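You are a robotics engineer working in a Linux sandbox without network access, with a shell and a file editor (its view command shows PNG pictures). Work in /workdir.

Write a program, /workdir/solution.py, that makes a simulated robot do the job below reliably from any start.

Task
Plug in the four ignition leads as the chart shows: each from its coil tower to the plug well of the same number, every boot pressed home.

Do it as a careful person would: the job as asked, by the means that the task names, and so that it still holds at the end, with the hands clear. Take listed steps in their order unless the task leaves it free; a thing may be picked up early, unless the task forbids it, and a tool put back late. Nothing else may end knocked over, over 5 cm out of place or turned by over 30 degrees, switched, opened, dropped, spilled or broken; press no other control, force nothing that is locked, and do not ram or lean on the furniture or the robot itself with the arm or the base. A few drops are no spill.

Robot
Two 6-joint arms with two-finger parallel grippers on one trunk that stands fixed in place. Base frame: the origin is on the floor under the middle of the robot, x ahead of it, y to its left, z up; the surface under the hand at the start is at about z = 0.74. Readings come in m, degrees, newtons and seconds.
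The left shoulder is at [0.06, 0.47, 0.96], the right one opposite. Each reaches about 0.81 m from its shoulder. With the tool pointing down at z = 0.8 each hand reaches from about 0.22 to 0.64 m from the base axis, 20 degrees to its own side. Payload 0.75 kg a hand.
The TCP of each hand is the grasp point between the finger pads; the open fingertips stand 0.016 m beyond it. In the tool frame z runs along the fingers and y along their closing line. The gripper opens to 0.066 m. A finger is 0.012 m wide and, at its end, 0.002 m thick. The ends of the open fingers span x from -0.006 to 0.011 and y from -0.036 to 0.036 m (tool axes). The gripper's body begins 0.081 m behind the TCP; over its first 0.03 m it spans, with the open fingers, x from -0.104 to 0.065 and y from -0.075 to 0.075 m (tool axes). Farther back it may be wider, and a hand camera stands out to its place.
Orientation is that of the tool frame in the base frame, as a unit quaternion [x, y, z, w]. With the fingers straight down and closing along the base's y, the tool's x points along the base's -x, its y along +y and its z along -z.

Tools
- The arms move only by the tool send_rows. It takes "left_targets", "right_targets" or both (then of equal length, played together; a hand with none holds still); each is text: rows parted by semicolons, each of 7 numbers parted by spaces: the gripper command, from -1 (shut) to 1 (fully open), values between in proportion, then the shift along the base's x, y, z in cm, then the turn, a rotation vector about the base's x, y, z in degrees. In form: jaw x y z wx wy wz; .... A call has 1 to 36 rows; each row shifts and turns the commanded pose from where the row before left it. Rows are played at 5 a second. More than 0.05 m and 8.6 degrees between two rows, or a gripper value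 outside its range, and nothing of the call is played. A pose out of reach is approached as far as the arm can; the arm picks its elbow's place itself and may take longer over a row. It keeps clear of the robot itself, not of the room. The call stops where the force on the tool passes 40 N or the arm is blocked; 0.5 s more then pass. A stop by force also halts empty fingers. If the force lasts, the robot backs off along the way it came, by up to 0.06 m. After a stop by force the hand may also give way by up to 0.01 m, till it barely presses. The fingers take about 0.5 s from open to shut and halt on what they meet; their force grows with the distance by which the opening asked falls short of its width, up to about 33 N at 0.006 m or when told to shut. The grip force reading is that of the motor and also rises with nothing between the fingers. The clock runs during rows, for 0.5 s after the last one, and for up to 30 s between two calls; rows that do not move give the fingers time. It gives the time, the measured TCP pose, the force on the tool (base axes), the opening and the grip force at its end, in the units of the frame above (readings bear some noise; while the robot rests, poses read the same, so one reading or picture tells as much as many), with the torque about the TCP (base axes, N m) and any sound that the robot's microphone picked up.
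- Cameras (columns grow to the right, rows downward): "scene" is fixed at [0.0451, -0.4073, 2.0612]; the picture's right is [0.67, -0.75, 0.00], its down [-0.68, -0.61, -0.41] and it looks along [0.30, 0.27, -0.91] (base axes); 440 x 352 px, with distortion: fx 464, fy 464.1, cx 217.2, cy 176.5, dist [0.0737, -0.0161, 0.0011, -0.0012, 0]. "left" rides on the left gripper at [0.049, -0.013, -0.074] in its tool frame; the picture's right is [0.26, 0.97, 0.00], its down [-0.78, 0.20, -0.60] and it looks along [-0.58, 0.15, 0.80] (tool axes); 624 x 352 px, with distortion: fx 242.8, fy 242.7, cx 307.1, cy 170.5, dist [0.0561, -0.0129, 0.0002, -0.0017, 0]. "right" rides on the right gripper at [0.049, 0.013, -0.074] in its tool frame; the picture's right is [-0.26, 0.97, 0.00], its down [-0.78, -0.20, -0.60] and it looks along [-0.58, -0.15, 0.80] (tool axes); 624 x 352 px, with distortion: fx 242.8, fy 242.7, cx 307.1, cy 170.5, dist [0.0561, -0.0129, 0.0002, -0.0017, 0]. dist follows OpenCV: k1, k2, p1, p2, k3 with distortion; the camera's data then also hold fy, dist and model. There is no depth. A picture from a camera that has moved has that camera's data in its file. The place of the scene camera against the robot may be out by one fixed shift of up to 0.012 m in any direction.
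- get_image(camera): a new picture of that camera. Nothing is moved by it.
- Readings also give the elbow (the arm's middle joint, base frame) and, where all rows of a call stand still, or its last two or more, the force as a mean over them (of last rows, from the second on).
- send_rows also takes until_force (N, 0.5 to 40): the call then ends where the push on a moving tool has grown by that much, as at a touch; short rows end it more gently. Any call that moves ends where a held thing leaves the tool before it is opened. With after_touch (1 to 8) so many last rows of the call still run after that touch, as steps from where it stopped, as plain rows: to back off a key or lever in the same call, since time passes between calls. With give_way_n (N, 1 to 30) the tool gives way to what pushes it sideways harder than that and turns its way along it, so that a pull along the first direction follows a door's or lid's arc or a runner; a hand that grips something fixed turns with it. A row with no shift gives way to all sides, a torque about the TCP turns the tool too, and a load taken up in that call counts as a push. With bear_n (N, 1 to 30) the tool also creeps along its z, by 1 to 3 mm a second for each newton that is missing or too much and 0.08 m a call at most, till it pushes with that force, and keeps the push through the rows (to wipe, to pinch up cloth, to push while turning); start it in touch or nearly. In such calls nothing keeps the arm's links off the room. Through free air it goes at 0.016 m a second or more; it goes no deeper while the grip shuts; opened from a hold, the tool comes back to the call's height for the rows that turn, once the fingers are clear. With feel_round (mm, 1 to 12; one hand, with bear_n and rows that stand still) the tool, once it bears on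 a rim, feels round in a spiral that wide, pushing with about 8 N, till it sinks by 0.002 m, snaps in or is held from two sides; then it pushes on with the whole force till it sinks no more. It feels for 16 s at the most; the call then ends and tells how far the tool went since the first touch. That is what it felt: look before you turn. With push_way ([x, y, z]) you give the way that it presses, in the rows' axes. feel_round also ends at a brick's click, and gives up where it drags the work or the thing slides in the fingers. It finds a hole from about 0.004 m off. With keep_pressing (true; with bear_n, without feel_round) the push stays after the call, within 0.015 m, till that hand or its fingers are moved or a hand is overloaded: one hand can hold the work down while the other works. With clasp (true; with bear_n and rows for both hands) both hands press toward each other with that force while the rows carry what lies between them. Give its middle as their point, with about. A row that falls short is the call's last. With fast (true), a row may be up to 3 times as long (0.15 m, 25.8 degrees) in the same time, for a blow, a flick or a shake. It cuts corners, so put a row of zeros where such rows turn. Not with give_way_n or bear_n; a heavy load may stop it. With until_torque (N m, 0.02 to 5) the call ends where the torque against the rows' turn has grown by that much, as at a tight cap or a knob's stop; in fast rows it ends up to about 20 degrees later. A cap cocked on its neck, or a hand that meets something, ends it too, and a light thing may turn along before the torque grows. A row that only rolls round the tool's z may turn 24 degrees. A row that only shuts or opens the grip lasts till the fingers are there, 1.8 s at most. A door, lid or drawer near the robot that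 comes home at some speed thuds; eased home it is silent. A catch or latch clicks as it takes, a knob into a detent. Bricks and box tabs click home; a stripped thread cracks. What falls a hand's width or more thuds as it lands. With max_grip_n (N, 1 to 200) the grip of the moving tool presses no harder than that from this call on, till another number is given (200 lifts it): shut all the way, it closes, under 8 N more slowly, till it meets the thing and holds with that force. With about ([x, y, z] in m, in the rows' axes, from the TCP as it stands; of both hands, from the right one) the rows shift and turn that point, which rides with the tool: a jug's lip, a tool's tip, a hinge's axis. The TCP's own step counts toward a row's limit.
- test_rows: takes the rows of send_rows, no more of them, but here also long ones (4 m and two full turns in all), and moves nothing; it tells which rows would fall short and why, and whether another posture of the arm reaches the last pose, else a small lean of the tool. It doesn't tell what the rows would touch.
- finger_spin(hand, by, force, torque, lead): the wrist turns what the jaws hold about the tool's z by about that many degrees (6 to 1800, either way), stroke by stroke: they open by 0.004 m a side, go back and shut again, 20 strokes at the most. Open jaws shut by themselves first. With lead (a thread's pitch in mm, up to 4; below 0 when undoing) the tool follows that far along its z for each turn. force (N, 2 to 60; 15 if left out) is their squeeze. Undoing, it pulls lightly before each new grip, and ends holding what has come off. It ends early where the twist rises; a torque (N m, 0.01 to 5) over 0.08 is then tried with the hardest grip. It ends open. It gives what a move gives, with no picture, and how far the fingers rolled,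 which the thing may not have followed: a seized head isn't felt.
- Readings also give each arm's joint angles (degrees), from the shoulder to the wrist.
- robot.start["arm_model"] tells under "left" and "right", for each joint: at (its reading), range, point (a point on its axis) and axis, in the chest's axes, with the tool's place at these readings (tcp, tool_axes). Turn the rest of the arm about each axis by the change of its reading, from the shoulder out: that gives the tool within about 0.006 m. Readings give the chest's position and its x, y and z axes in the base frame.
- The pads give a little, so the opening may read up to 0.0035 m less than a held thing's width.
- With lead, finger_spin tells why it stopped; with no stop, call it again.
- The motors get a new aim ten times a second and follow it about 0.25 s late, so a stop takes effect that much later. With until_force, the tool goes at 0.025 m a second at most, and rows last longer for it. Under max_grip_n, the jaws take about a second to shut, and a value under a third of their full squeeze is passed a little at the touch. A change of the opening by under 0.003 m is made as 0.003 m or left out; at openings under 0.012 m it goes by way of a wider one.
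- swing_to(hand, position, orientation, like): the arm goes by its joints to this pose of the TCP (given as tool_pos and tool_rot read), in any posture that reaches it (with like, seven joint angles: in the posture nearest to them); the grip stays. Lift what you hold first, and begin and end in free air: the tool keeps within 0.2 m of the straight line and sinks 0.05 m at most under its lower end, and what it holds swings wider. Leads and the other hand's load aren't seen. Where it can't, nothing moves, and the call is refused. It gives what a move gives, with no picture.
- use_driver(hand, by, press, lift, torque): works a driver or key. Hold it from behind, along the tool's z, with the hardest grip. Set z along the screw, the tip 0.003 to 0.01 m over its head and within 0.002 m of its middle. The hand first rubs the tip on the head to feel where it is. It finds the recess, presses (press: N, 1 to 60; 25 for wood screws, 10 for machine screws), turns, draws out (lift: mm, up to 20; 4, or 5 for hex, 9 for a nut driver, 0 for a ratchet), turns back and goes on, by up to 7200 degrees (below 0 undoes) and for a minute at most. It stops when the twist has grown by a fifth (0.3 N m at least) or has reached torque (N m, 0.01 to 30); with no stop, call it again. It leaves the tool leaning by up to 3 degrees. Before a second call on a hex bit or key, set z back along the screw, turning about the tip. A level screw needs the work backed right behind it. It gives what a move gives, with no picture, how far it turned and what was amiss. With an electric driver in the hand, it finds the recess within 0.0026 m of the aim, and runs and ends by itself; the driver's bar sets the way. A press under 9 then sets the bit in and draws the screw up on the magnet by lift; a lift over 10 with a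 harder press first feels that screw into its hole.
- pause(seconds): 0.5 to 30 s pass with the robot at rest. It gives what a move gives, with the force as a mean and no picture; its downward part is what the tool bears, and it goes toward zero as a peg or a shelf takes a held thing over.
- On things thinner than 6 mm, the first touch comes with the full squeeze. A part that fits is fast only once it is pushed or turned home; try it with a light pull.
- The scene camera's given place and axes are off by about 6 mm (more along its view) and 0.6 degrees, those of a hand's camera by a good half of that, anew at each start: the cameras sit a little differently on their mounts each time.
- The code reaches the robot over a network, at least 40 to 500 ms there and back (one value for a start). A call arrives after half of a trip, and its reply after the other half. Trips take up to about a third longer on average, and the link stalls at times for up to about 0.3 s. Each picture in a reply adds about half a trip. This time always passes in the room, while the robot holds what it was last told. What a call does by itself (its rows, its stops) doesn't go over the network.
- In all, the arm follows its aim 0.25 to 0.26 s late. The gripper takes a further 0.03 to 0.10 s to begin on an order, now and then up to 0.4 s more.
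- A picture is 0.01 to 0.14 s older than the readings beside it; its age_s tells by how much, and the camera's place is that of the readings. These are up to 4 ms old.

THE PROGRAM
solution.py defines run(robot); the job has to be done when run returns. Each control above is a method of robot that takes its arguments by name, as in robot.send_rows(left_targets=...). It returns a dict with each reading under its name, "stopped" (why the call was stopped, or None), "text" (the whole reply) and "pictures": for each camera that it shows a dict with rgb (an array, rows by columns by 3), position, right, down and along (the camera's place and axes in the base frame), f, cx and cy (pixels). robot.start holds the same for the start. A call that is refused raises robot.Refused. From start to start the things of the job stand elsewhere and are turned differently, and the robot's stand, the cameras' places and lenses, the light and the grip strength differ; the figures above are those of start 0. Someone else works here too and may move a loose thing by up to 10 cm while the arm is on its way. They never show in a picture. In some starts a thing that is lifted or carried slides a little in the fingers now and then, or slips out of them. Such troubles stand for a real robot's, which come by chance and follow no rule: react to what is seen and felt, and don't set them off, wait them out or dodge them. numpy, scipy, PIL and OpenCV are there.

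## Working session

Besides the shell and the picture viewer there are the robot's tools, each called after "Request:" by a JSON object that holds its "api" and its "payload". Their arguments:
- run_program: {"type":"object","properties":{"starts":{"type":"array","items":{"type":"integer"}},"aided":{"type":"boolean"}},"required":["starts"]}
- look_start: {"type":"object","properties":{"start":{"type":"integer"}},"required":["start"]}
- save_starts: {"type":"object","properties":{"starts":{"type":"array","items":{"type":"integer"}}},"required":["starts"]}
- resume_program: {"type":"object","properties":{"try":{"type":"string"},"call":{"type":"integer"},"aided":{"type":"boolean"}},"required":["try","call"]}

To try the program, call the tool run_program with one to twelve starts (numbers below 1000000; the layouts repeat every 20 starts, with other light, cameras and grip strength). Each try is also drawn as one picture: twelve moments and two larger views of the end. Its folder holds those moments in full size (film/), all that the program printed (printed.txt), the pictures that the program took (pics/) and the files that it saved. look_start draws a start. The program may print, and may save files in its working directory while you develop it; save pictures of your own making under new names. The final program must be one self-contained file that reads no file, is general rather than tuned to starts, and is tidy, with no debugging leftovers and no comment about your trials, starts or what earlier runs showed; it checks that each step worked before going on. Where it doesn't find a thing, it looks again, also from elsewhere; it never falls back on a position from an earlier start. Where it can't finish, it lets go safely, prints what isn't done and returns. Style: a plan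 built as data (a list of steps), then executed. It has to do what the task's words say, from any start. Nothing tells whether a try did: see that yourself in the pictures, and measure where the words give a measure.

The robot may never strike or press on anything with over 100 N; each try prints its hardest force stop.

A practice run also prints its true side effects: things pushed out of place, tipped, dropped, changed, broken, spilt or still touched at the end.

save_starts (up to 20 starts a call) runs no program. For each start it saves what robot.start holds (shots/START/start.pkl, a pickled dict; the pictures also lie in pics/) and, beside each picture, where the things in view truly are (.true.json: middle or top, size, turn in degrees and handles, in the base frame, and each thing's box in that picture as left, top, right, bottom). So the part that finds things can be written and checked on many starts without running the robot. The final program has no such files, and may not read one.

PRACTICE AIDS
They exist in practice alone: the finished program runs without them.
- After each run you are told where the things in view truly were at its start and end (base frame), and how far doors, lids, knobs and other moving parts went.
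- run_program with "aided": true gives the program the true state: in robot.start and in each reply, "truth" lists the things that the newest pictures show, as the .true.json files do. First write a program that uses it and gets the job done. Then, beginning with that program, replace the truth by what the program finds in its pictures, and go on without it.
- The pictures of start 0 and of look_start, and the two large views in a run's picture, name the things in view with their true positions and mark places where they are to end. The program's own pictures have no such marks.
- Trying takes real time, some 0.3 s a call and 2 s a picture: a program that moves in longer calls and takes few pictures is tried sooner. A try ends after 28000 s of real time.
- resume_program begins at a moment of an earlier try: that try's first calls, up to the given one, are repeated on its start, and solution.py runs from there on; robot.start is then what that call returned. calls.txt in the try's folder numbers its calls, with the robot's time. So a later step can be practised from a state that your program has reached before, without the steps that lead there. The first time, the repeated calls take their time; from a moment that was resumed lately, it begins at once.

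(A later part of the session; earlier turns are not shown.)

```bash
cd /workdir && cat src/f_job.py
```

```text
# ---------------------------------------------------------------- grips and room

GRIP_POINT = np.array([0.0025, 0, 0.0075])  # where a held boot's middle sits in the tool
GRIP_ANGLES = rad([52, 46, 60, 68, 76])  # between the fingers and a held boot, the handiest first
OPEN = 0.034
SEATED = 0.019  # height of a seated boot's middle over its socket
ENTERED = 0.0042  # a tip that is this far down is past the socket's rim
GRIPPER = np.vstack(  # points on the open fingers, the body, and the two blocks that stand out from it
    [list(product([-0.002 - 0.035 * t, 0.007 + 0.03 * t], np.linspace(-1, 1, 5) * (OPEN / 2 + 0.002 + 0.056 * t),
                  [0.016 - 0.097 * t])) for t in np.linspace(0, 1, 7)]
    + [list(product([-0.04, 0, 0.04], np.linspace(-0.075, 0.075, 5), [-0.081, -0.11, -0.14]))]
    + [list(product([-0.104, -0.07, 0.065], [-0.03, 0, 0.03], [-0.081, -0.11]))])


def held_at(angle, point=GRIP_POINT):
    """The frame in the tool of a boot that is held at an angle to the fingers."""
    return pose(point, turn([0, angle, 0]))


def grasp_pose(frame, angle, roll=0.0):
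    """The tool pose that takes a boot by its sides, rolled about the boot from straight above."""
    axis = frame[:3, 2] * [1, 1, 0] + UP * min(frame[2, 2], 0)
    return rolled(frame_along(frame[:3, 3], unit(axis + [1e-4, 0, 0])), roll) @ inv(held_at(angle))


def way_out(tool):
    """The steepest way up that keeps a boot between the open fingers and in the camera's view."""
    slant = np.clip(np.arctan2(tool[2, 0], -tool[2, 2]), rad(10), rad(60))
    return tool[:3, :3] @ [np.sin(slant), 0, -np.cos(slant)]


def backed_off(tool, distance):
    return shifted(tool, distance * way_out(tool))


def upright(held, heading, middle):
    """The tool pose that holds a boot tip down with its middle at a place."""
    down = -held[:3, 2]
    ahead = unit(UP - down * down[2])
    axes = turn(UP * heading) @ np.array([ahead, np.cross(down, ahead), down])
    return pose(middle - axes @ held[:3, 3], axes)


def box_distance(points, middle, half_size):
    """The least distance of points from an upright box; below zero inside it."""
    beyond = abs(points - middle) - half_size
    return (norm(np.maximum(beyond, 0), axis=1) + np.minimum(beyond.max(1), 0)).min()


# ---------------------------------------------------------------- the job

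PARKING = {"left": tool_pose([0.33, 0.44, 1.02], 0, 0), "right": tool_pose([0.33, -0.47, 1.02], 0, 0)}
TRAVEL_HEIGHT = 0.22  # over the table, clear of plugged boots and their cables
ATTEMPTS = 6
HANDY_ORDER = (1, 3, 4, 2)  # no plugged boot stands in the way of a later one
LEAD_ROWS = (-0.1, -0.19, -0.28)  # the strip of table before the cover
SIGHTS = {  # the close looks that calibrate a hand: fixture, sockets, and the view's distance, heading and lean
    "left": [(COVER, (1, 2), 0.2, -70, 25), (COVER, (1, 2), 0.17, 25, 10), (COVER, (2,), 0.15, 0, 45),
             (COVER, (2, 3), 0.22, -30, 0)],
    "right": [(COVER, (4,), 0.16, 0, 35), (COIL, (1, 2), 0.16, -40, 10), (COIL, (1, 2), 0.16, 70, 30)],
}
FEELING = [0 * UP] * 2 + list(0.0016 * circle(5)) + list(0.003 * circle(8))  # where a tip is tried, round its aim


class Job:
    """What is known of the leads, and the steps that the plan is made of."""

    def __init__(self, robot):
        self.survey = Survey(robot.start)
        self.hands = {name: Hand(robot, name, self.survey) for name in PARKING}
        self.boots = {(n, kind): Boot(n, colour, kind) for n, colour in COLOURS.items() for kind in (LONG, SHORT)}
        self.crossed = []  # (y, upper lead, lower lead) for each time that a crossing was seen
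        self.tried = Counter()  # (boot, hand, angle): how often that grip was chosen
        self.checked = set()  # the boots looked at since any boot was last handled
        for (number, kind), boot in self.boots.items():
            boot.partner = self.boots[number, SHORT if kind is LONG else LONG]

    def socket(self, boot):
        return self.survey.socket(boot.kind.fixture, boot.number)

    # -- getting about

    def raised(self, tool, height=TRAVEL_HEIGHT):
        return shifted(tool, UP * max(self.survey.table + height - tool[2, 3], 0))

    def withdrawn(self, tool, height=TRAVEL_HEIGHT):
        """A raised pose, drawn back from under the cables that arch over the fixtures."""
        beyond = 0 if tool[2, 3] > self.survey.table + height else tool[0, 3] - self.survey.frame(COVER)[0, 3] + 0.07
        return shifted(self.raised(tool, height), [-max(beyond, 0), 0, 0])

    def travel(self, hand, tool):
        hand.move(self.withdrawn(hand.pose), self.raised(tool), tool, stride=0.04)

    def park(self, name):
        hand = self.hands[name]
        if not hand.parked:
            hand.opening = OPEN
            self.travel(hand, PARKING[name])
            hand.parked = True

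    def use(self, name):
        """A hand that is free to work, with the other one out of its way."""
        self.park("left" if name == "right" else "right")
        self.hands[name].opening = OPEN
        return self.hands[name]

    def off_cables(self, tool):
        """Whether the fingers are before or above the cables that arch over the fixtures."""
        return tool[0, 3] < self.survey.frame(COVER)[0, 3] - 0.05 or tool[2, 3] > self.survey.table + 0.24

    def room(self, tool, boot):
        """How well the gripper keeps off the table, the fixtures and the other plugged boots; 1 is enough."""
        points = place(tool, GRIPPER)
        rooms = [1, (points[:, 2].min() - self.survey.table + 0.004) / 0.003]
        for fixture in (COVER, COIL):
            top = self.survey.frame(fixture)[:3, 3]
            rooms.append(box_distance(points, top - UP * 0.1, [*fixture.half_size, 0.1]) / 0.006)
        for other in self.boots.values():
            if other.entered and other is not boot:
                rooms.append(box_distance(points, other.frame[:3, 3], [0.011, 0.011, 0.036]) / 0.012)
        return min(rooms)

    # -- finding things

    def view_of(self, name, target, distance, heading, lean, allowed=lambda tool: True):
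        """A picture of a place from about this heading and lean (degrees), if the hand gets there."""
        tool = next(filter(allowed, self.hands[name].viewpoints(target, distance, heading, lean)), None)
        if tool is None:
            return None
        hand = self.use(name)
        try:
            self.travel(hand, tool)
        except Trouble:
            return None
        return hand.look()

    def locate(self, name, fixture, distance, heading):
        """Look round the place where a fixture should be till its sockets show."""
        middle = self.survey.frame(fixture)[:3, 3]
        for lean, x, y in product((20, 5), (0, -0.08, 0.08), (0, -0.08, 0.08)):
            self.view_of(name, middle + [x, y, 0], distance, heading, lean)
            if {name, fixture} <= self.survey.found:
                return
        raise DeadEnd(f"the {fixture.name} is nowhere to be seen")

    def calibrate(self, name):
        """Learn a hand's errors from close looks at the sockets."""
        useful = 0
        for fixture, numbers, *stance in SIGHTS[name] * 2:
            view = self.view_of(name, np.mean([self.survey.socket(fixture, n) for n in numbers], 0), *stance)
            useful += bool(view and view.rings)
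            dev("sight", None, rings=view and len(view.rings))
            if useful == len(SIGHTS[name]):
                return
        if useful < 2:
            raise Trouble(f"the sockets do not show clearly to the {name} hand")

    def places(self, rows):
        """Places on the table along the fixtures, in rows that lie so far behind the cover."""
        x, y, _ = self.survey.frame(COVER)[:3, 3]
        return [np.array([x + dx, y + dy, self.survey.table]) for dy in (-0.38, -0.1, 0.18) for dx in rows]

    def look_down(self, spot, heading, distance=0.29):
        """A picture of a place from above. The loose boots in it are noted."""
        view = self.view_of("left" if spot[1] > 0 else "right", spot, distance, heading, 10, self.off_cables)
        for boot in self.boots.values():
            if view and not boot.entered:
                frame, score = search_boot(view, boot, self.survey.table, [0], [0])
                boot.frame = frame if score > 0.4 else boot.frame
        return view

    def scan(self):
        """Look over the leads to see which lies across which."""
        for view in filter(None, (self.look_down(spot, 0) for spot in self.places(LEAD_ROWS))):
            dev("scan", None, ok=True)
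            self.crossed += [(y, upper, lower) for upper, lower, (x, y, _) in crossings(view, self.survey.table + 0.005)
                             if x < self.survey.frame(COVER)[0, 3]]

    def bundle(self, number):
        """A lead's boots in the order to plug them in, with those of a lead that is twisted round it.

        Twisted leads are taken end by end, the upper boot first. Where that one lies nearer to the
        robot, carrying it to its socket takes a turn out, so that end comes first.
        """
        for other in COLOURS:
            seen = [pair for _, *pair in sorted(self.crossed) if set(pair) == {number, other}]
            if len(seen) > 2 and seen[0][::-1] in seen:
                shorts, longs = [self.boots[n, SHORT] for n in seen[0]], [self.boots[n, LONG] for n in seen[-1]]
                upper_x, lower_x = (np.nan if boot.frame is None else boot.frame[0, 3] for boot in shorts)
                return longs + shorts if upper_x > lower_x else shorts + longs
        return [self.boots[number, LONG], self.boots[number, SHORT]]

    def boot_order(self):
        """The boots from the top of the pile down. Tower 1 cannot be reached once 3 and 4 are both taken."""
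        over = Counter((upper, lower) for _, upper, lower in self.crossed)

        def cost(leads):
            return sum(max(over[later, first] - 1, 0) + 0.2 * (HANDY_ORDER.index(first) > HANDY_ORDER.index(later))
                       for first, later in combinations(leads, 2))

        def boots_of(leads):
            return list(dict.fromkeys(boot for number in leads for boot in self.bundle(number)))

        def possible(boots):
            towers = [boot.number for boot in boots if boot.kind is SHORT]
            return {3, 4} & set(towers[towers.index(1):])

        dev("order", None, crossed=str(dict(over)))
        return next(filter(possible, map(boots_of, sorted(permutations(HANDY_ORDER), key=cost))))

    def lookouts(self, boot):
        """Places on the table to look at for a boot, each with a heading, the likeliest first."""
        near, far = self.places(LEAD_ROWS), self.places((0, 0.1))
        if boot.frame is not None:
            last = np.r_[boot.frame[:2, 3], self.survey.table]
            yield from ((last, heading) for heading in (0, -50, 50))
        near.sort(key=lambda spot: norm(spot - self.socket(boot)))
        yield from ((spot, 0) for spot in near + far)
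        yield from product(near + far, (-55, 55))

    def find(self, boot):
        """Look over the table till a loose boot shows, and make sure of it from near by."""
        for spot, heading in self.lookouts(boot):
            view = self.look_down(spot, heading)
            frame, score = self.search(view, boot) if view else (None, 0)
            dev("find", boot, score=score, spot=spot, frame=frame)
            if score > 0.1:
                towards = np.degrees(np.arctan2(*(frame - view.camera)[1::-1, 3]))
                view = self.look_down(frame[:3, 3], np.clip(towards, -70, 70), 0.18)
                if view and self.measure(view, boot):
                    return
        raise DeadEnd(f"the {boot} is nowhere to be seen")

    def search(self, view, boot):
        """The likeliest frame of a boot on the table or on a fixture, and its likeness."""
        found = [search_boot(view, boot, self.survey.table)]
        for fixture in (COVER, COIL):
            top = self.survey.frame(fixture)[:3, 3]
            frame, score = search_boot(view, boot, top[2], (-0.02, 0))
            if score and box_distance(frame[None, :3, 3], top, [*fixture.half_size, 0.1]) < 0.015:
                found.append((frame, 0.9 * score))
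        return max(found, key=lambda item: item[1])

    def measure(self, view, boot):
        """Fit the frame of a loose boot to a picture. Gives whether it shows clearly."""
        def resting(frame):
            return [(frame[2, 3] - boot.kind.height(frame) - self.survey.table) / 0.0015]

        frame, score = self.search(view, boot)
        if score < 0.15:
            dev("unseen", boot, score=score)
            return False
        frame, quality = fit_boot(view, boot, frame, frame, np.r_[[0.008] * 3, rad([15, 15])], hints=resting)
        dev("measure", boot, score=score, quality=quality, frame=frame, rest=resting(frame)[0] * 1.5)
        if quality > 0.45:
            boot.frame = frame
        return quality > 0.45

    def measure_held(self, hand, boot, held):
        """The frame in the tool of a held boot, from a picture and from where it was."""
        if not hand.holding:
            raise Trouble(f"the {boot} is not in the fingers")
        view = hand.look()
        expected = view.tool @ frame_along(held[:3, 3], held[:3, 2], -UP)
        frame, _ = search_near(view, boot, expected, np.r_[0.002, 0.0005, 0.004, rad([2, 7, 0])])
        spread = np.r_[0.003, 0.0005, 0.005, rad([2, 10])]
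        frame, quality = fit_boot(view, boot, frame, expected, spread, view.opening + 0.001)
        held = inv(view.tool) @ frame
        dev("held", boot, quality=quality, held=held, rings=len(view.rings))
        if quality < 0.5 or (abs(place(inv(held), GRIP_POINT)) > [0.008, 0.008, 0.009]).any():
            raise Trouble(f"the {boot} is not held as it should be")
        return held

    def inspect(self, view, boot):
        """Take from a picture how a boot stands in its socket. Gives whether it shows there."""
        heights = np.arange(-0.003, boot.kind.tip[2] - SEATED, 0.001)
        seat = self.socket(boot) + UP * SEATED
        scores = likeness(view, boot, seat + np.outer(heights, UP), np.outer(heights * 0 - 1, UP))
        if scores.max() < 0.2:
            dev("nogap", boot, score=scores.max())
            return False
        start = pose(seat + UP * heights[scores.argmax()], TOOL_DOWN)
        frame, quality = fit_boot(view, boot, start, start, np.r_[0.0006, 0.0006, 0.003, rad([1.5, 1.5])])
        dev("gap", boot, score=scores.max(), quality=quality, gap=frame[2, 3] - seat[2])
        if quality < (0.35 if boot.seated else 0.5):
            return False
        boot.frame, boot.seated = frame, frame[2, 3] - seat[2] < (0.003 if boot.seated else 0)
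        return True

    # -- choosing how to hold a boot

    def plug_merit(self, hand, boot, held, heading):
        """How well a hand can plug a held boot in from a heading; 1 is the best, below 0 is doubtful."""
        low, high = (upright(held, heading, self.socket(boot) + UP * height) for height in (SEATED, 0.08))
        ease = min(hand.ease(low), hand.ease(high)) / rad(15)
        return min(ease, self.room(low, boot)) - 0.1 * abs(heading - boot.kind.heading)

    def plug_heading(self, hand, boot, held):
        """The heading from which a hand best plugs a boot in, and its merit."""
        return max((self.plug_merit(hand, boot, held, heading), heading) for heading in rad(range(-100, 111, 5)))[::-1]

    def grasp_roll(self, hand, boot, angle):
        """The roll about a loose boot at which a hand best takes it, and how good that is."""
        def merit(roll):
            tool = grasp_pose(boot.frame, angle, roll)
            ease = min(hand.ease(tool), hand.ease(backed_off(tool, 0.03))) / rad(12)
            on_corners = 2 * np.prod(tool[:3, 1] @ boot.frame[:3, :2])
            return min(ease, self.room(tool, boot)) - 0.6 * abs(roll) * norm(boot.frame[:2, 2]) - 0.5 * on_corners**4

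        return max(((merit(roll), roll) for roll in rad(range(-165, 181, 15))))[::-1]

    def choose_grasp(self, boot):
        """The hand, the grip's angle and the roll with which a boot is best picked up and plugged in."""
        options = []
        for hand, angle in product(self.hands.values(), GRIP_ANGLES):
            roll, merit = self.grasp_roll(hand, boot, angle)
            merit = min(merit, self.plug_heading(hand, boot, held_at(angle))[1])
            merit -= 0.7 * abs(angle - GRIP_ANGLES[0]) + 0.2 * self.tried[boot, hand.name, angle]
            options.append((merit, hand.name, angle, roll))
        merit, name, angle, roll = max(options)
        if merit < -2:
            raise DeadEnd(f"no hand can take the {boot} where it lies")
        self.tried[boot, name, angle] += 1
        dev("grasp", boot, hand=name, angle=np.degrees(angle), roll=np.degrees(roll), merit=merit)
        return self.use(name), angle, roll

    # -- handling a boot

    def approach(self, boot):
        """Bring the better hand close over a loose boot. Gives the hand and the grip's angle and roll."""
        for _ in range(3):
            hand, angle, roll = self.choose_grasp(boot)
            planned = boot.frame
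            self.travel(hand, backed_off(grasp_pose(planned, angle, roll), 0.09))
            if not self.measure(hand.look(), boot):
                break
            hand.move(backed_off(grasp_pose(boot.frame, angle, roll), 0.042), stride=0.02)
            if not self.measure(hand.look(), boot):
                break
            if norm((boot.frame - planned)[:3, 3]) < 0.015 and boot.frame[:3, 2] @ planned[:3, 2] > 0.97:
                return hand, angle, roll
        raise Trouble(f"the {boot} is not where it was")

    def pick_up(self, hand, boot, angle, roll):
        """Take a loose boot from close over it and lift it. Gives its frame in the tool."""
        tool, middle = grasp_pose(boot.frame, angle, roll), boot.frame[:3, 3]
        out = way_out(tool)
        hand.correct(backed_off(tool, 0.032))
        hand.glide(GRIP_POINT, middle + 0.02 * out, 0.0015)
        hand.opening = 0.006 + np.ptp(place(inv(tool) @ boot.frame, BODY)[:, 1])
        for _ in range(7):
            miss = middle - place(hand.pose, GRIP_POINT)
            if miss @ out > -0.001 or hand.force[2] > 8:
                break
            hand.step(GRIP_POINT, 0.7 * (miss - out * (miss @ out)) + out * max(miss @ out, -0.006))
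        hand.grip(0)
        hand.taken_at = hand.pose
        dev("gripped", boot, miss=miss, width=hand.reading("gripper_width"), force=hand.force)
        if not hand.holding:
            raise Trouble(f"the fingers missed the {boot}")
        held = held_at(angle, place(inv(hand.pose), middle) * [1, 0, 1])
        hand.move(shifted(hand.pose, UP * 0.07), stride=0.02)
        return self.measure_held(hand, boot, held)

    def carry(self, hand, boot, held):
        """Bring a held boot over its socket, tip down. Gives its frame in the tool."""
        heading, _ = self.plug_heading(hand, boot, held)
        dev("carry", boot, heading=np.degrees(heading), merit=_)
        over = self.socket(boot) + boot.kind.tip
        hover = upright(held, heading, over + UP * 0.028)
        lifted, before = self.withdrawn(hand.pose, 0.15), shifted(hover, UP * 0.03 - 0.05 * level(heading))
        hand.move(lifted, hand.halfway(lifted, before), before, hover, stride=0.025)
        held = self.measure_held(hand, boot, held)
        hand.correct(upright(held, heading, over + UP * 0.018))
        return held

    def insert(self, hand, boot, held):
        """Lower a held boot into its socket and press it home. If it lands on the rim, try beside that."""
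        for offset in FEELING:
            hand.glide(place(held, boot.kind.tip), self.socket(boot) + offset + UP * 0.008, 0.002)
            held = self.measure_held(hand, boot, held)
            tip, mouth = place(held, boot.kind.tip), self.socket(boot) + offset
            hand.glide(tip, mouth + UP * 0.001, 0.0008)
            self.press(hand, boot, tip, mouth)
            if boot.entered and not boot.seated:
                self.press(hand, boot, tip, mouth)
            if boot.entered:
                boot.frame = hand.pose @ held
                self.survey.filled.add((boot.kind.fixture, boot.number))
                return
            hand.step(tip, UP * 0.012)
        raise Trouble(f"the {boot} did not find its socket")

    def press(self, hand, boot, tip, mouth):
        """Press a held boot straight down: lightly till its tip is in the socket's mouth, then till it snaps."""
        sag, sunk, hand.snapped = hand.sag, 0.003, False
        for _ in range(45):
            miss, force = mouth - place(hand.pose, tip), hand.force
            boot.entered = miss[2] > ENTERED
            dev("press", boot, miss=miss, force=force, snapped=hand.snapped)
            if hand.snapped or force[2] > 15 and not boot.entered:
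                break
            if norm(force) > 35:
                with suppress(Trouble):
                    hand.push(tip, -12 * UP, 0)
                dev("shove", boot, miss=mouth - place(hand.pose, tip), force=hand.force, snapped=hand.snapped)
                break
            if sunk > 0.0015 and force[2] < 6:
                hand.step(tip, np.r_[0.7 * miss[:2], -0.005 if boot.entered else -0.003])
            else:
                sideways = 0.4 * force[:2] + (0 if boot.entered else 1000 * miss[:2])
                hand.push(tip, np.r_[sideways, -2.5 * (sunk < 0.002)], sunk)
            sunk = (mouth - place(hand.pose, tip) - miss)[2]
        with suppress(Trouble):
            hand.play(hand.line(hand.aim, hand.joints + sag))  # a wedged tip may slide in as the push eases
        boot.seated = hand.snapped
        boot.entered = boot.seated or mouth[2] - place(hand.pose, tip)[2] > ENTERED

    def let_go(self, hand):
        hand.grip(OPEN)
        tool = hand.pose
        hand.move(shifted(tool, -0.05 * tool[:3, 2] + UP * 0.01), stride=0.015)

    def put_down(self, hand, boot):
        """Lower a held boot gently to where it lay, or a little aside if another boot lies close by."""
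        def gap(tool):
            return min([0.045] + [norm((other.frame - tool)[:2, 3]) for other in self.boots.values()
                                  if other is not boot and other.frame is not None])

        home, *aside = (shifted(hand.taken_at, hand.taken_at[:3, 1] * [by, by, 0] + UP * 0.008) for by in (0, 0.024, -0.024))
        tool = max([home] + [tool for tool in aside if min(self.room(tool, boot), hand.ease(tool)) > 0], key=gap)
        dev("putdown", boot, miss=(tool - hand.taken_at)[:3, 3], rooms=[round(self.room(t, boot), 2) for t in aside])
        hand.move(self.raised(hand.pose, 0.16), self.raised(tool, 0.16), shifted(tool, UP * 0.022))
        hand.move(tool, stride=0.008)

    def recover(self, boot):
        """Free the hands after trouble."""
        for hand in self.hands.values():
            if hand.holding and not boot.entered:
                with suppress(Trouble):
                    self.put_down(hand, boot)
            if not hand.parked:
                with suppress(Trouble):
                    self.let_go(hand)

    def fetch_and_insert(self, boot):
        self.find(boot)
        hand, angle, roll = self.approach(boot)
        held = self.pick_up(hand, boot, angle, roll)
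        self.insert(hand, boot, self.carry(hand, boot, held))
        return hand

    def press_again(self, boot):
        """Take a boot that stands too high in its socket and press it home."""
        options = [(*self.plug_heading(hand, boot, held_at(angle))[::-1], hand.name, angle)
                   for hand, angle in product(self.hands.values(), GRIP_ANGLES[:2])]
        _, heading, name, angle = max(options)
        hand, middle = self.use(name), boot.frame[:3, 3]
        tool = upright(held_at(angle), heading, middle)
        self.travel(hand, shifted(tool, -0.06 * tool[:3, 2]))
        hand.correct(shifted(tool, -0.035 * tool[:3, 2]))
        for back in (0.025, 0.012, 0, 0):
            hand.step(GRIP_POINT, middle - back * tool[:3, 2] - place(hand.pose, GRIP_POINT))
        hand.grip(0)
        held = self.measure_held(hand, boot, inv(hand.pose) @ boot.frame)
        self.press(hand, boot, place(held, boot.kind.tip), self.socket(boot))
        return hand

    def look_at_socket(self, boot):
        """Look from several sides whether a boot is in its socket, and how deep."""
        name, boot.entered = "left" if self.socket(boot)[1] > 0.03 else "right", True
        for heading in (20, -20, 55, -55):
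            view = self.view_of(name, self.socket(boot) + UP * 0.025, 0.16, heading, 40)
            if view and self.inspect(view, boot):
                return
        boot.entered = boot.seated = False
        self.survey.filled.discard((boot.kind.fixture, boot.number))

    def attempt(self, boot):
        """Try once to get a boot home. Gives whether it was seen there."""
        if boot.entered:
            self.look_at_socket(boot)
        if not boot.seated:
            self.checked.clear()
            hand = self.press_again(boot) if boot.entered else self.fetch_and_insert(boot)
            self.let_go(hand)
            if not self.inspect(hand.look(), boot):
                return False
            dev("done", boot, seated=boot.seated)
        return boot.seated

    def plug(self, boot):
        """Get one boot home in its socket."""
        for _ in range(ATTEMPTS):
            try:
                if self.attempt(boot):
                    return
            except Trouble as trouble:
                print(f"Trouble: {trouble}.")
                dev("TROUBLE", boot, why=str(trouble)[:110])
                self.recover(boot)
                dev("done", boot, seated=boot.seated)
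                if isinstance(trouble, DeadEnd):
                    return

    def check(self, boot):
        """Look whether a boot is still home, and plug it again if not."""
        if boot not in self.checked:
            boot.entered = True
            self.plug(boot)
            self.checked.add(boot)


PREPARATION = [
    (Job.locate, "left", COVER, 0.34, -10),
    (Job.calibrate, "left"),
    (Job.locate, "right", COIL, 0.26, 15),
    (Job.calibrate, "right"),
    (Job.scan,),
]


def plan(boots):
    """Each boot in turn; then a look at them all, and another if one had to be redone."""
    plugs = [(Job.plug, boot) for boot in boots]
    checks = [(Job.check, boot) for boot in sorted(boots, key=lambda boot: (boot.kind is SHORT, boot.number))]
    return plugs + checks + checks


def execute(job, steps):
    for step, *arguments in steps:
        step(job, *arguments)


def run(robot):
    job = Job(robot)
    try:
        execute(job, PREPARATION)
        execute(job, plan(job.boot_order()))
    except Trouble as trouble:
        print(f"Giving up: {trouble}.")
    for name in job.hands:
        with suppress(Trouble):
            job.park(name)
    missing = [str(boot) for boot in job.boots.values() if not boot.seated]
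    if missing:
        print(f"Not done: {', '.join(missing)} not pressed home.")
```

```bash
cd /workdir && cat runs/035_start530009/dev.txt | cut -c1-230 | sed -n 1,400p | grep -n -E "1S|short|press|held|carry|grasp" | sed -n 1,140p
```

```text
20:43 grasp 1L hand=left angle=52.0 roll=-15.0 merit=-0.18
24:57 held 1L quality=0.96 held=[1.7 0.  9.9] ax[0.794 0.002 0.608] rings=0
25:57 carry 1L heading=-10.0 merit=1.0
26:59 held 1L quality=0.93 held=[ 1.4  0.  10.3] ax[0.796 0.007 0.606] rings=0
27:63 held 1L quality=0.93 held=[ 1.6 -0.  10.1] ax[0.798 0.004 0.602] rings=0
28:66 press 1L miss=[ 0.2 -0.8 -0.6] force=[ 0.3 -0.3  1.8] snapped=False
29:67 press 1L miss=[ 0.3 -0.2  1.6] force=[-3.1  1.5  4.9] snapped=False
30:68 press 1L miss=[0.  0.1 2.6] force=[-7.6  1.5  8.3] snapped=False
31:69 press 1L miss=[1.  0.2 6.3] force=[ 0.4 -1.4  4.6] snapped=False
32:70 press 1L miss=[ 1.1  0.2 13.2] force=[ 1.  -1.   5.2] snapped=False
33:71 press 1L miss=[ 0.7  0.5 17.5] force=[-6.5  2.6  7.1] snapped=False
34:72 press 1L miss=[-0.2  0.4 21.6] force=[-6.8  2.9 10.4] snapped=False
35:73 press 1L miss=[-1.4  0.5 21.9] force=[-12.8   6.1  19.4] snapped=False
36:74 press 1L miss=[-1.6  0.5 22.1] force=[-11.9   5.   23.4] snapped=False
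37:75 press 1L miss=[-1.2  0.1 22.3] force=[ 2.1 -0.6 18.9] snapped=False
38:76 press 1L miss=[-0.6  0.1 23.3] force=[ 1.8  0.3 21.7] snapped=False
39:77 press 1L miss=[ 1.2 -0.6 28.6] force=[ 5.9 -3.5 17.8] snapped=False
40:78 press 1L miss=[ 1.7 -0.8 32.9] force=[ 3.1 -0.8 20.4] snapped=False
41:79 press 1L miss=[ 1.2 -0.5 36.9] force=[ 1.3 -1.  22.8] snapped=False
42:80 press 1L miss=[ 1.  -0.4 39. ] force=[-2.1  1.  25.1] snapped=True
45:87 find 1S score=0.64 spot=[ 0.42 -0.34  0.74] frame=[ 397.6 -281.7  752.6] ax[-0.101 -0.961 -0.259]
46:89 measure 1S score=0.68 quality=0.91 frame=[ 399.  -282.3  748.9] ax[-0.135 -0.989  0.063] rest=-0.96
47:89 grasp 1S hand=right angle=76.0 roll=0.0 merit=0.68
48:91 measure 1S score=0.65 quality=0.92 frame=[ 398.2 -281.9  748.7] ax[-0.139 -0.989  0.057] rest=-0.83
49:93 measure 1S score=0.68 quality=0.93 frame=[ 398.  -281.6  747.1] ax[-0.136 -0.989  0.058] rest=-2.46
50:102 gripped 1S miss=[ 0.4  0.9 -0.4] width=13.5 force=[-5.8 -3.2  2.3]
51:104 held 1S quality=0.97 held=[ 2.  -1.1  9.4] ax[ 0.973 -0.021  0.23 ] rings=0
52:104 carry 1S heading=60.0 merit=0.97
53:106 held 1S quality=0.93 held=[ 1.6 -1.2  9.8] ax[ 0.984 -0.011  0.179] rings=0
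54:110 held 1S quality=0.92 held=[ 1.6 -1.2  9.7] ax[ 0.985 -0.009  0.173] rings=0
55:124 press 1S miss=[-2.9  3.5 -3.2] force=[ -0.1 -11.7  22.7] snapped=False
56:135 held 1S quality=0.93 held=[ 1.7 -1.1  9.6] ax[ 0.985 -0.008  0.172] rings=0
57:149 press 1S miss=[-1.7  2.  -2.3] force=[ 0.1 -9.3 15.1] snapped=False
58:156 held 1S quality=0.92 held=[ 1.7 -1.2  9.6] ax[ 0.985 -0.008  0.17 ] rings=0
59:170 press 1S miss=[-2.1  2.3 -2.9] force=[-3.6 -9.9 21. ] snapped=False
60:179 held 1S quality=0.91 held=[ 1.6 -1.2  9.7] ax[ 0.985 -0.008  0.174] rings=0
61:193 press 1S miss=[-2.9  2.8 -4.6] force=[ -7.4 -15.6  34.2] snapped=False
62:205 held 1S quality=0.93 held=[ 1.7 -1.2  9.6] ax[ 0.985 -0.01   0.174] rings=0
63:219 press 1S miss=[-0.6  1.3 -1.1] force=[-8.3 -9.2 10.1] snapped=False
64:220 press 1S miss=[-0.7  1.3 -1.1] force=[-6.4 -9.6 13.9] snapped=False
65:221 press 1S miss=[-0.9  1.6 -0.9] force=[-5.9 -9.4 19. ] snapped=False
66:228 held 1S quality=0.91 held=[ 1.7 -1.2  9.7] ax[ 0.985 -0.009  0.174] rings=0
67:231 press 1S miss=[-0.8  0.  -1.1] force=[-5.5 -2.2  3.2] snapped=False
68:232 press 1S miss=[-0.8 -0.7 -0.5] force=[-4.5 -1.8  6.1] snapped=False
69:233 press 1S miss=[-0.8 -0.7 -0.5] force=[-0.9 -0.2  8.3] snapped=False
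70:234 press 1S miss=[-0.8 -0.6 -0.3] force=[-0.4  0.  13. ] snapped=False
71:235 press 1S miss=[-0.8 -0.7 -0.3] force=[ 0.8 -0.2 16.7] snapped=False
72:239 held 1S quality=0.92 held=[ 1.8 -1.1  9.5] ax[ 0.985 -0.008  0.173] rings=0
73:243 press 1S miss=[ 0.3 -0.2 -1.1] force=[-6.6 -2.   4.1] snapped=False
74:244 press 1S miss=[ 0.  -0.8 -0.5] force=[-5.8 -0.9  4.9] snapped=False
75:245 press 1S miss=[-0.1 -1.  -0.2] force=[-4.6  0.   9. ] snapped=False
76:246 press 1S miss=[ 0.2 -1.1  0.3] force=[-4.9 -1.5 16. ] snapped=False
77:250 held 1S quality=0.91 held=[ 1.8 -1.1  9.5] ax[ 0.985 -0.008  0.173] rings=0
78:253 press 1S miss=[-0.3 -0.1 -1.5] force=[-4.8 -2.3  4.1] snapped=False
79:254 press 1S miss=[-0.9 -0.4 -1.2] force=[-7.8 -3.4  6.8] snapped=False
80:255 press 1S miss=[-0.9 -0.6 -1.3] force=[-2.4 -2.1  9.1] snapped=False
81:256 press 1S miss=[-1.  -0.6 -1.2] force=[-2.2 -1.5 13.4] snapped=False
82:257 press 1S miss=[-1.  -0.6 -1.1] force=[-0.8 -2.3 15.7] snapped=False
83:262 held 1S quality=0.94 held=[ 1.6 -1.2  9.7] ax[ 0.985 -0.009  0.175] rings=0
84:268 press 1S miss=[-0.4 -0.1 -1.5] force=[ 6.5  2.1 -3.9] snapped=False
85:269 press 1S miss=[-0.3 -0.2 -1.3] force=[-6.3 -2.6  7.2] snapped=False
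86:270 press 1S miss=[-0.3 -0.2 -1.3] force=[-0.4 -1.7  7.6] snapped=False
87:271 press 1S miss=[-0.5 -0.2 -1.2] force=[ 0.1  0.1 11.3] snapped=False
88:272 press 1S miss=[-0.5 -0.2 -1.1] force=[ 2.3  0.  13.1] snapped=False
89:273 press 1S miss=[-0.5 -0.1 -1. ] force=[ 2.7  0.9 16.1] snapped=False
90:278 held 1S quality=0.94 held=[ 1.7 -1.2  9.6] ax[ 0.985 -0.009  0.175] rings=0
91:279 press 1S miss=[ 0.4  0.7 -1.2] force=[-4.4 -1.   3.9] snapped=False
92:280 press 1S miss=[-0.3  0.7  0.3] force=[-6.5 -3.2  6.6] snapped=False
93:281 press 1S miss=[-0.6  0.7  0.5] force=[-5.7 -4.5  9.8] snapped=False
94:282 press 1S miss=[-0.4  0.8  0.7] force=[-5.7 -4.6 16.2] snapped=False
95:285 held 1S quality=0.95 held=[ 1.7 -1.2  9.7] ax[ 0.985 -0.01   0.175] rings=0
96:294 press 1S miss=[-0.4 -0.  -2. ] force=[-6.1 -1.3  2.6] snapped=False
97:295 press 1S miss=[-0.3 -0.3 -0.2] force=[-4.8 -2.2  2.8] snapped=False
98:296 press 1S miss=[-1.3  0.7  2. ] force=[-3.8 -1.   4.6] snapped=False
99:297 press 1S miss=[-1.6  0.8  2. ] force=[-6.9 -4.2  9.3] snapped=False
100:298 press 1S miss=[-1.4  0.8  2. ] force=[-2.8 -2.7 13.8] snapped=False
101:299 press 1S miss=[-1.4  0.8  2.1] force=[-0.6 -2.2 16.3] snapped=False
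102:302 held 1S quality=0.93 held=[ 1.6 -1.2  9.7] ax[ 0.984 -0.01   0.177] rings=0
103:303 press 1S miss=[ 0.5 -0.2 -1.1] force=[ 6.5  2.  -5.2] snapped=False
104:304 press 1S miss=[-0.4 -0.1 -0.9] force=[-3.8 -2.1  3.8] snapped=False
105:305 press 1S miss=[-0.5 -0.1 -0.7] force=[-5.5 -2.1  8.4] snapped=False
106:306 press 1S miss=[-0.4 -0.3 -0.7] force=[-0.1 -0.9  9.5] snapped=False
107:307 press 1S miss=[-0.5 -0.3 -0.6] force=[ 2.4  0.9 12. ] snapped=False
108:308 press 1S miss=[-0.5 -0.4 -0.5] force=[ 0.6  0.8 16.2] snapped=False
109:313 held 1S quality=0.93 held=[ 1.7 -1.2  9.7] ax[ 0.984 -0.01   0.176] rings=0
110:319 press 1S miss=[ 0.3 -0.3 -1.2] force=[ 7.4  2.6 -4.2] snapped=False
111:320 press 1S miss=[ 0.1 -0.2 -1.1] force=[-3.  -0.5  4.7] snapped=False
112:321 press 1S miss=[ 0.  -0.1 -1. ] force=[-2.8  0.2  7.4] snapped=False
113:322 press 1S miss=[-0.1 -0.2 -0.9] force=[-5.9 -2.6 12.1] snapped=False
114:323 press 1S miss=[-0.1 -0.5 -0.8] force=[-2.6 -1.  15.1] snapped=False
115:327 held 1S quality=0.93 held=[ 1.7 -1.2  9.6] ax[ 0.985 -0.01   0.175] rings=0
116:334 press 1S miss=[ 0.4 -0.1 -1.3] force=[ 7.2  3.6 -4.2] snapped=False
117:335 press 1S miss=[-1.8  2.6 -1.1] force=[-9.1 -3.9  7.7] snapped=False
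118:336 press 1S miss=[-2.   2.3 -1.1] force=[-5.8 -5.6 13.4] snapped=False
119:337 press 1S miss=[-2.1  1.9 -1. ] force=[ 0.1 -5.5 16. ] snapped=False
120:342 held 1S quality=0.94 held=[ 1.7 -1.1  9.6] ax[ 0.985 -0.009  0.171] rings=0
121:348 press 1S miss=[ 0.3 -0.6 -1.2] force=[ 7.6  3.5 -3.8] snapped=False
122:349 press 1S miss=[ 0.5 -0.5 -1.2] force=[-5.4 -1.3  6.4] snapped=False
123:350 press 1S miss=[ 0.4 -0.4 -1.1] force=[-3.   0.6  7. ] snapped=False
124:351 press 1S miss=[ 0.4 -0.3 -1. ] force=[-0.7  1.  10.8] snapped=False
125:352 press 1S miss=[ 0.4 -0.3 -0.9] force=[-0.4  0.2 13.5] snapped=False
126:353 press 1S miss=[ 0.4 -0.1 -0.8] force=[-1.9  0.8 16.9] snapped=False
127:355 TROUBLE 1S why=the short boot 1 (red) did not find its socket
128:355 putdown 1S miss=[0. 0. 8.] rooms=[1, np.float64(0.24)]
129:359 done 1S seated=False
130:361 find 1S score=0.59 spot=[ 0.4  -0.28  0.74] frame=[ 396.6 -280.   749.3] ax[-0.309 -0.951  0.   ]
131:363 measure 1S score=0.77 quality=0.92 frame=[ 396.7 -280.   748.1] ax[-0.303 -0.953 -0.002] rest=-0.84
132:363 grasp 1S hand=right angle=76.0 roll=0.0 merit=0.48
133:365 measure 1S score=0.51 quality=0.91 frame=[ 397.  -279.7  748.1] ax[-0.308 -0.951 -0.011] rest=-1.17
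134:367 measure 1S score=0.53 quality=0.92 frame=[ 396.4 -279.6  746.1] ax[-0.305 -0.952 -0.015] rest=-3.31
135:377 gripped 1S miss=[ 0.3 -0.3 -1.6] width=13.5 force=[-8.6 -5.6 12.6]
136:379 held 1S quality=0.97 held=[ 2.2 -1.2  9.5] ax[ 0.972 -0.01   0.236] rings=0
137:379 carry 1S heading=60.0 merit=0.97
138:381 held 1S quality=0.94 held=[ 2.  -1.2  9.8] ax[ 0.973 -0.007  0.23 ] rings=0
139:385 held 1S quality=0.93 held=[ 2.1 -1.2  9.7] ax[ 0.974 -0.006  0.225] rings=1
140:387 press 1S miss=[ 0.7  0.3 -1.6] force=[-5.  -2.   3.4] snapped=False
141:388 press 1S miss=[ 0. -1.  2.] force=[-5.6 -2.2  3.6] snapped=False
142:389 press 1S miss=[ 0.1 -1.1  2.2] force=[-6.7 -1.6  5.5] snapped=False
143:390 press 1S miss=[ 0.1 -1.1  2.4] force=[-1.7 -1.   6.8] snapped=False
144:391 press 1S miss=[ 0.4 -1.   2.6] force=[-2.9  0.1 11.5] snapped=False
145:392 press 1S miss=[ 0.4 -0.9  2.7] force=[-2.6  0.  20. ] snapped=False
146:397 held 1S quality=0.94 held=[ 2.  -1.1  9.6] ax[ 0.974 -0.006  0.228] rings=1
147:400 press 1S miss=[ 0.5  0.4 -0.7] force=[-4.5 -0.8  3.3] snapped=False
148:401 press 1S miss=[ 0.5 -0.7  1.7] force=[-6.4 -1.6  4.2] snapped=False
149:402 press 1S miss=[ 0.3 -1.3  2.1] force=[-8.5 -2.4  6.5] snapped=False
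150:403 press 1S miss=[ 0.1 -1.2  2.5] force=[-5.4 -2.7 11. ] snapped=False
151:404 press 1S miss=[ 1.  -1.2  3.9] force=[-3.1  0.6 11.6] snapped=False
152:405 press 1S miss=[ 0.8 -1.1  4.1] force=[-1.5 -0.8 19. ] snapped=False
153:410 held 1S quality=0.95 held=[ 2.2 -1.1  9.7] ax[ 0.97  -0.012  0.242] rings=0
154:412 press 1S miss=[ 0.5 -0.2 -2.4] force=[1.5 0.5 2. ] snapped=False
155:413 press 1S miss=[ 0.3  1.1 -0.2] force=[-4.8 -1.6  1.6] snapped=False
156:414 press 1S miss=[-0.6  0.8  0.1] force=[-8.1 -4.1  8. ] snapped=False
157:415 press 1S miss=[-1.1  0.3  0.1] force=[-5.7 -3.9 11.7] snapped=False
158:416 press 1S miss=[-1.   0.1  0.1] force=[-1.8 -3.5 13.7] snapped=False
159:417 press 1S miss=[-1.2 -0.   0.3] force=[-3.6 -3.4 19.5] snapped=False
160:422 held 1S quality=0.94 held=[ 2.1 -1.1  9.7] ax[ 0.971 -0.012  0.24 ] rings=0
161:426 press 1S miss=[ 0.5 -0.1 -0.2] force=[-5.8 -2.1  2.9] snapped=False
162:427 press 1S miss=[ 0.2 -0.1  1.2] force=[-7.2 -2.2  4.7] snapped=False
163:428 press 1S miss=[ 0.2 -0.2  1.5] force=[-6.8 -4.3  9.9] snapped=False
164:429 press 1S miss=[ 0.6 -0.4  2.5] force=[-6.2 -4.6 12.9] snapped=False
```

```bash
cd /workdir && cat dev/pics.py | head -60; ls runs/035_start530009 | head; ls runs/035_start530009/pics | head -60
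```

```text
# pics.py RUN START n1,n2,... [cols] -> tmp/p.png : pictures taken at (or just before) these calls
from core import *
import sys
def pictures(run,start):
    return [(r['n'],k['camera'],r['pictures'][k['camera']]) for kind,k,r in LOG(run,start) if kind=='get_image']
if __name__=='__main__':
    ims=[]
    for spec in sys.argv[1:]:
        run,start,ns=spec.split(':');P=pictures(int(run),int(start))
        for n in ns.split(','):
            m,c,p=[x for x in P if x[0]<=int(n)][-1];im=p['rgb'].copy();cv2.putText(im,f'{start}:{m}{c[0]}',(4,16),0,.55,(255,0,255),2);ims.append(im)
    while len(ims)%2: ims.append(ims[0]*0)
    cv2.imwrite('/workdir/tmp/p.png',np.vstack([np.hstack(ims[i:i+2]) for i in range(0,len(ims),2)])[:,:,::-1])
calls.txt
dev.txt
film
film.png
log.pkl
pics
printed.txt
solution.py
000_left.json
000_left.png
000_right.json
000_right.png
000_scene.json
000_scene.png
004_left.json
004_left.png
006_left.json
006_left.png
009_left.json
009_left.png
011_left.json
011_left.png
014_left.json
014_left.png
018_right.json
018_right.png
020_right.json
020_right.png
023_right.json
023_right.png
026_right.json
026_right.png
028_right.json
028_right.png
031_right.json
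031_right.png
033_right.json
033_right.png
036_right.json
036_right.png
038_right.json
038_right.png
040_right.json
040_right.png
044_left.json
044_left.png
046_left.json
046_left.png
049_left.json
049_left.png
051_left.json
051_left.png
054_left.json
054_left.png
057_left.json
057_left.png
059_left.json
059_left.png
071_left.json
071_left.png
074_left.json
074_left.png
078_left.json
078_left.png
102_left.json
102_left.png
106_right.json
106_right.png
```

```bash
cd /workdir/dev && python pics.py 35:530009:106,110,135,228,385,397 && cd .. && sed -n 165,240p runs/035_start530009/dev.txt | cut -c1-200
```

```text
430 press 1S miss=[ 0.9 -0.3  2.9] force=[-7.4 -3.9 19.4] snapped=False
433 held 1S quality=0.84 held=[ 2.9 -1.   8.9] ax[ 0.967 -0.018  0.254] rings=1
436 press 1S miss=[-0.2 -0.7 -2.4] force=[-4.7 -1.7  2.9] snapped=False
437 press 1S miss=[-1.  -0.6 -2.3] force=[-2.2 -0.6  2.7] snapped=False
438 press 1S miss=[ 0.  -0.   1.7] force=[-1.7 -0.8  3.5] snapped=False
439 press 1S miss=[-0.1  0.8  3.2] force=[-4.6 -2.8  6.6] snapped=False
440 press 1S miss=[0.  1.4 6.6] force=[-1.6 -1.5  8.3] snapped=False
441 press 1S miss=[0.2 1.4 9.6] force=[0.1 0.7 8.8] snapped=False
442 press 1S miss=[0.1 1.3 9.7] force=[-1.9 -1.8 15.7] snapped=False
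443 press 1S miss=[0.1 1.3 9.7] force=[-2.9 -0.5 16.9] snapped=False
444 press 1S miss=[0.  1.3 9.8] force=[-2.6 -1.9 21.3] snapped=False
445 press 1S miss=[0.1 1.  9.9] force=[-1.9 -0.8 22.1] snapped=False
446 press 1S miss=[ 0.1  1.1 10.1] force=[-2.  -1.2 26.6] snapped=False
447 press 1S miss=[ 0.1  1.2 10.3] force=[ 2.1 -0.8 29.3] snapped=False
448 press 1S miss=[ 0.   1.2 10.7] force=[-3.1 -0.2 33.2] snapped=False
449 press 1S miss=[-0.   1.3 11.1] force=[ 2.4 -1.  39.7] snapped=False
450 shove 1S miss=[ 0.3  1.2 10.6] force=[-2.3 -1.5  3.8] snapped=False
451 press 1S miss=[ 0.1  1.4 10.4] force=[ 0.9 -3.3  2.5] snapped=False
452 press 1S miss=[-0.3  1.3 10.3] force=[-17.  -12.4  18.9] snapped=False
453 press 1S miss=[-0.2  1.4 10.4] force=[-12.1  -7.9  23.2] snapped=False
454 press 1S miss=[-0.3  1.4 10.5] force=[-6.3 -6.5 23.7] snapped=False
455 press 1S miss=[-0.3  1.5 10.6] force=[-8.1 -3.7 29.3] snapped=False
456 press 1S miss=[-0.3  1.5 10.7] force=[-4.4 -2.8 32.3] snapped=False
457 press 1S miss=[-0.3  1.7 10.9] force=[ 0.3 -1.6 36.9] snapped=False
458 shove 1S miss=[ 0.   1.4 10.3] force=[-2.4 -1.7  1.7] snapped=False
462 gap 1S score=0.5699999928474426 quality=0.98 gap=6.4
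462 done 1S seated=False
464 gap 1S score=0.550000011920929 quality=0.87 gap=6.8
472 held 1S quality=0.98 held=[ 2.8 -1.1  7.9] ax[0.816 0.045 0.576] rings=4
472 press 1S miss=[ 0.8  1.2 10.7] force=[ 6.1  4.3 -0.2] snapped=False
473 press 1S miss=[ 0.6  0.6 11.1] force=[-10.   -5.5   9.9] snapped=False
474 press 1S miss=[ 0.3 -0.2 11.9] force=[-9.3 -3.7 12.6] snapped=False
475 press 1S miss=[ 0.4 -0.3 12.1] force=[-5.6 -1.9 13.5] snapped=False
476 press 1S miss=[ 0.4 -0.1 12.4] force=[-1.9  0.  18.7] snapped=False
477 press 1S miss=[ 0.5 -0.2 12.5] force=[-2.5 -0.2 17.9] snapped=False
478 press 1S miss=[ 0.7 -0.1 12.9] force=[ 2.1  2.3 20. ] snapped=False
479 press 1S miss=[ 0.7 -0.5 13.3] force=[-4.3 -3.7 25.5] snapped=False
480 press 1S miss=[ 0.9 -0.4 13.7] force=[-2.9  0.1 26.5] snapped=False
481 press 1S miss=[ 0.9 -0.4 14.3] force=[ 1.9 -1.  30.6] snapped=False
482 press 1S miss=[ 1.1 -0.1 14.5] force=[ 1.   2.7 30.5] snapped=False
483 press 1S miss=[ 1.5  0.2 14.8] force=[-0.9  0.1 31. ] snapped=False
484 press 1S miss=[ 2.   1.  18.9] force=[ 1.1  1.2 34.8] snapped=True
488 gap 1S score=1.0 quality=0.91 gap=-1.1
488 done 1S seated=True
491 find 3L score=0.95 spot=[0.38 0.32 0.74] frame=[378.6 322.9 748.6] ax[0. 1. 0.]
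493 measure 3L score=1.0 quality=0.9 frame=[377.8 323.3 747.9] ax[-0.012  1.    -0.004] rest=-0.32
493 grasp 3L hand=left angle=52.0 roll=0.0 merit=1.0
495 measure 3L score=1.0 quality=0.9 frame=[378.  323.8 748.1] ax[-0.013  1.    -0.007] rest=-0.24
497 measure 3L score=1.0 quality=0.9 frame=[377.7 323.6 748.6] ax[-0.011  1.    -0.011] rest=0.49
506 gripped 3L miss=[0.5 0.8 0.4] width=13.5 force=[-2.9  1.9  5.2]
508 held 3L quality=0.97 held=[3.4 0.1 8.5] ax[ 0.789 -0.002  0.615] rings=0
508 carry 3L heading=-10.0 merit=1.0
510 held 3L quality=0.92 held=[3.2 0.1 8.7] ax[0.794 0.004 0.608] rings=0
515 held 3L quality=0.93 held=[2.8 0.2 9.3] ax[0.794 0.004 0.608] rings=0
522 press 3L miss=[ 0.  -0.6  2.1] force=[ 4.1 -4.9 -2.4] snapped=False
523 press 3L miss=[0.9 0.2 2.6] force=[ 0.3 -0.2  2.6] snapped=False
524 press 3L miss=[ 0.8 -0.1  4.5] force=[ 1.9 -1.8  3.9] snapped=False
525 press 3L miss=[0.9 0.  9.8] force=[0.9 0.1 5.4] snapped=False
526 press 3L miss=[ 0.6 -0.1 14.2] force=[-1.7  0.9  6.5] snapped=False
527 press 3L miss=[ 0.7 -0.1 18.6] force=[-1.3  1.   6.6] snapped=False
528 press 3L miss=[ 0.3 -0.2 21.7] force=[-3.3  2.8  8.9] snapped=False
529 press 3L miss=[ 0.4  0.  22.6] force=[-5.8  5.4 11.7] snapped=False
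530 press 3L miss=[ 0.2 -0.2 23.5] force=[-1.8  2.  14.5] snapped=False
531 press 3L miss=[ 0.2 -0.3 26.9] force=[ 2.5 -4.1 14.4] snapped=False
532 press 3L miss=[ 0.5 -0.5 28.5] force=[ 0.7 -0.1 14. ] snapped=False
533 press 3L miss=[ 0.6 -0.6 33.1] force=[ 2.8 -0.8 13.3] snapped=False
534 press 3L miss=[ 0.6 -0.5 36.2] force=[ 3.1 -2.7 15. ] snapped=False
535 press 3L miss=[ 0.4 -0.3 39. ] force=[-3.2  4.  18.5] snapped=True
539 gap 3L score=1.0 quality=0.97 gap=-1.0
539 done 3L seated=True
542 find 3S score=0.75 spot=[ 0.39 -0.13  0.74] frame=[ 367.  -170.4  757.8] ax[-0.866  0.    -0.5  ]
544 measure 3S score=0.87 quality=0.9 frame=[ 367.9 -170.7  755.3] ax[-0.886 -0.037 -0.462] rest=-1.26
544 grasp 3S hand=right angle=52.0 roll=0.0 merit=0.98
546 measure 3S score=0.9 quality=0.91 frame=[ 368.1 -170.8  754.8] ax[-0.903 -0.033 -0.429] rest=-0.7
548 measure 3S score=0.97 quality=0.91 frame=[ 367.5 -170.9  754.7] ax[-0.902 -0.031 -0.43 ] rest=-0.94
556 gripped 3S miss=[-0.1 -0.8 -0.4] width=13.5 force=[1.3 0.4 2.3]
```

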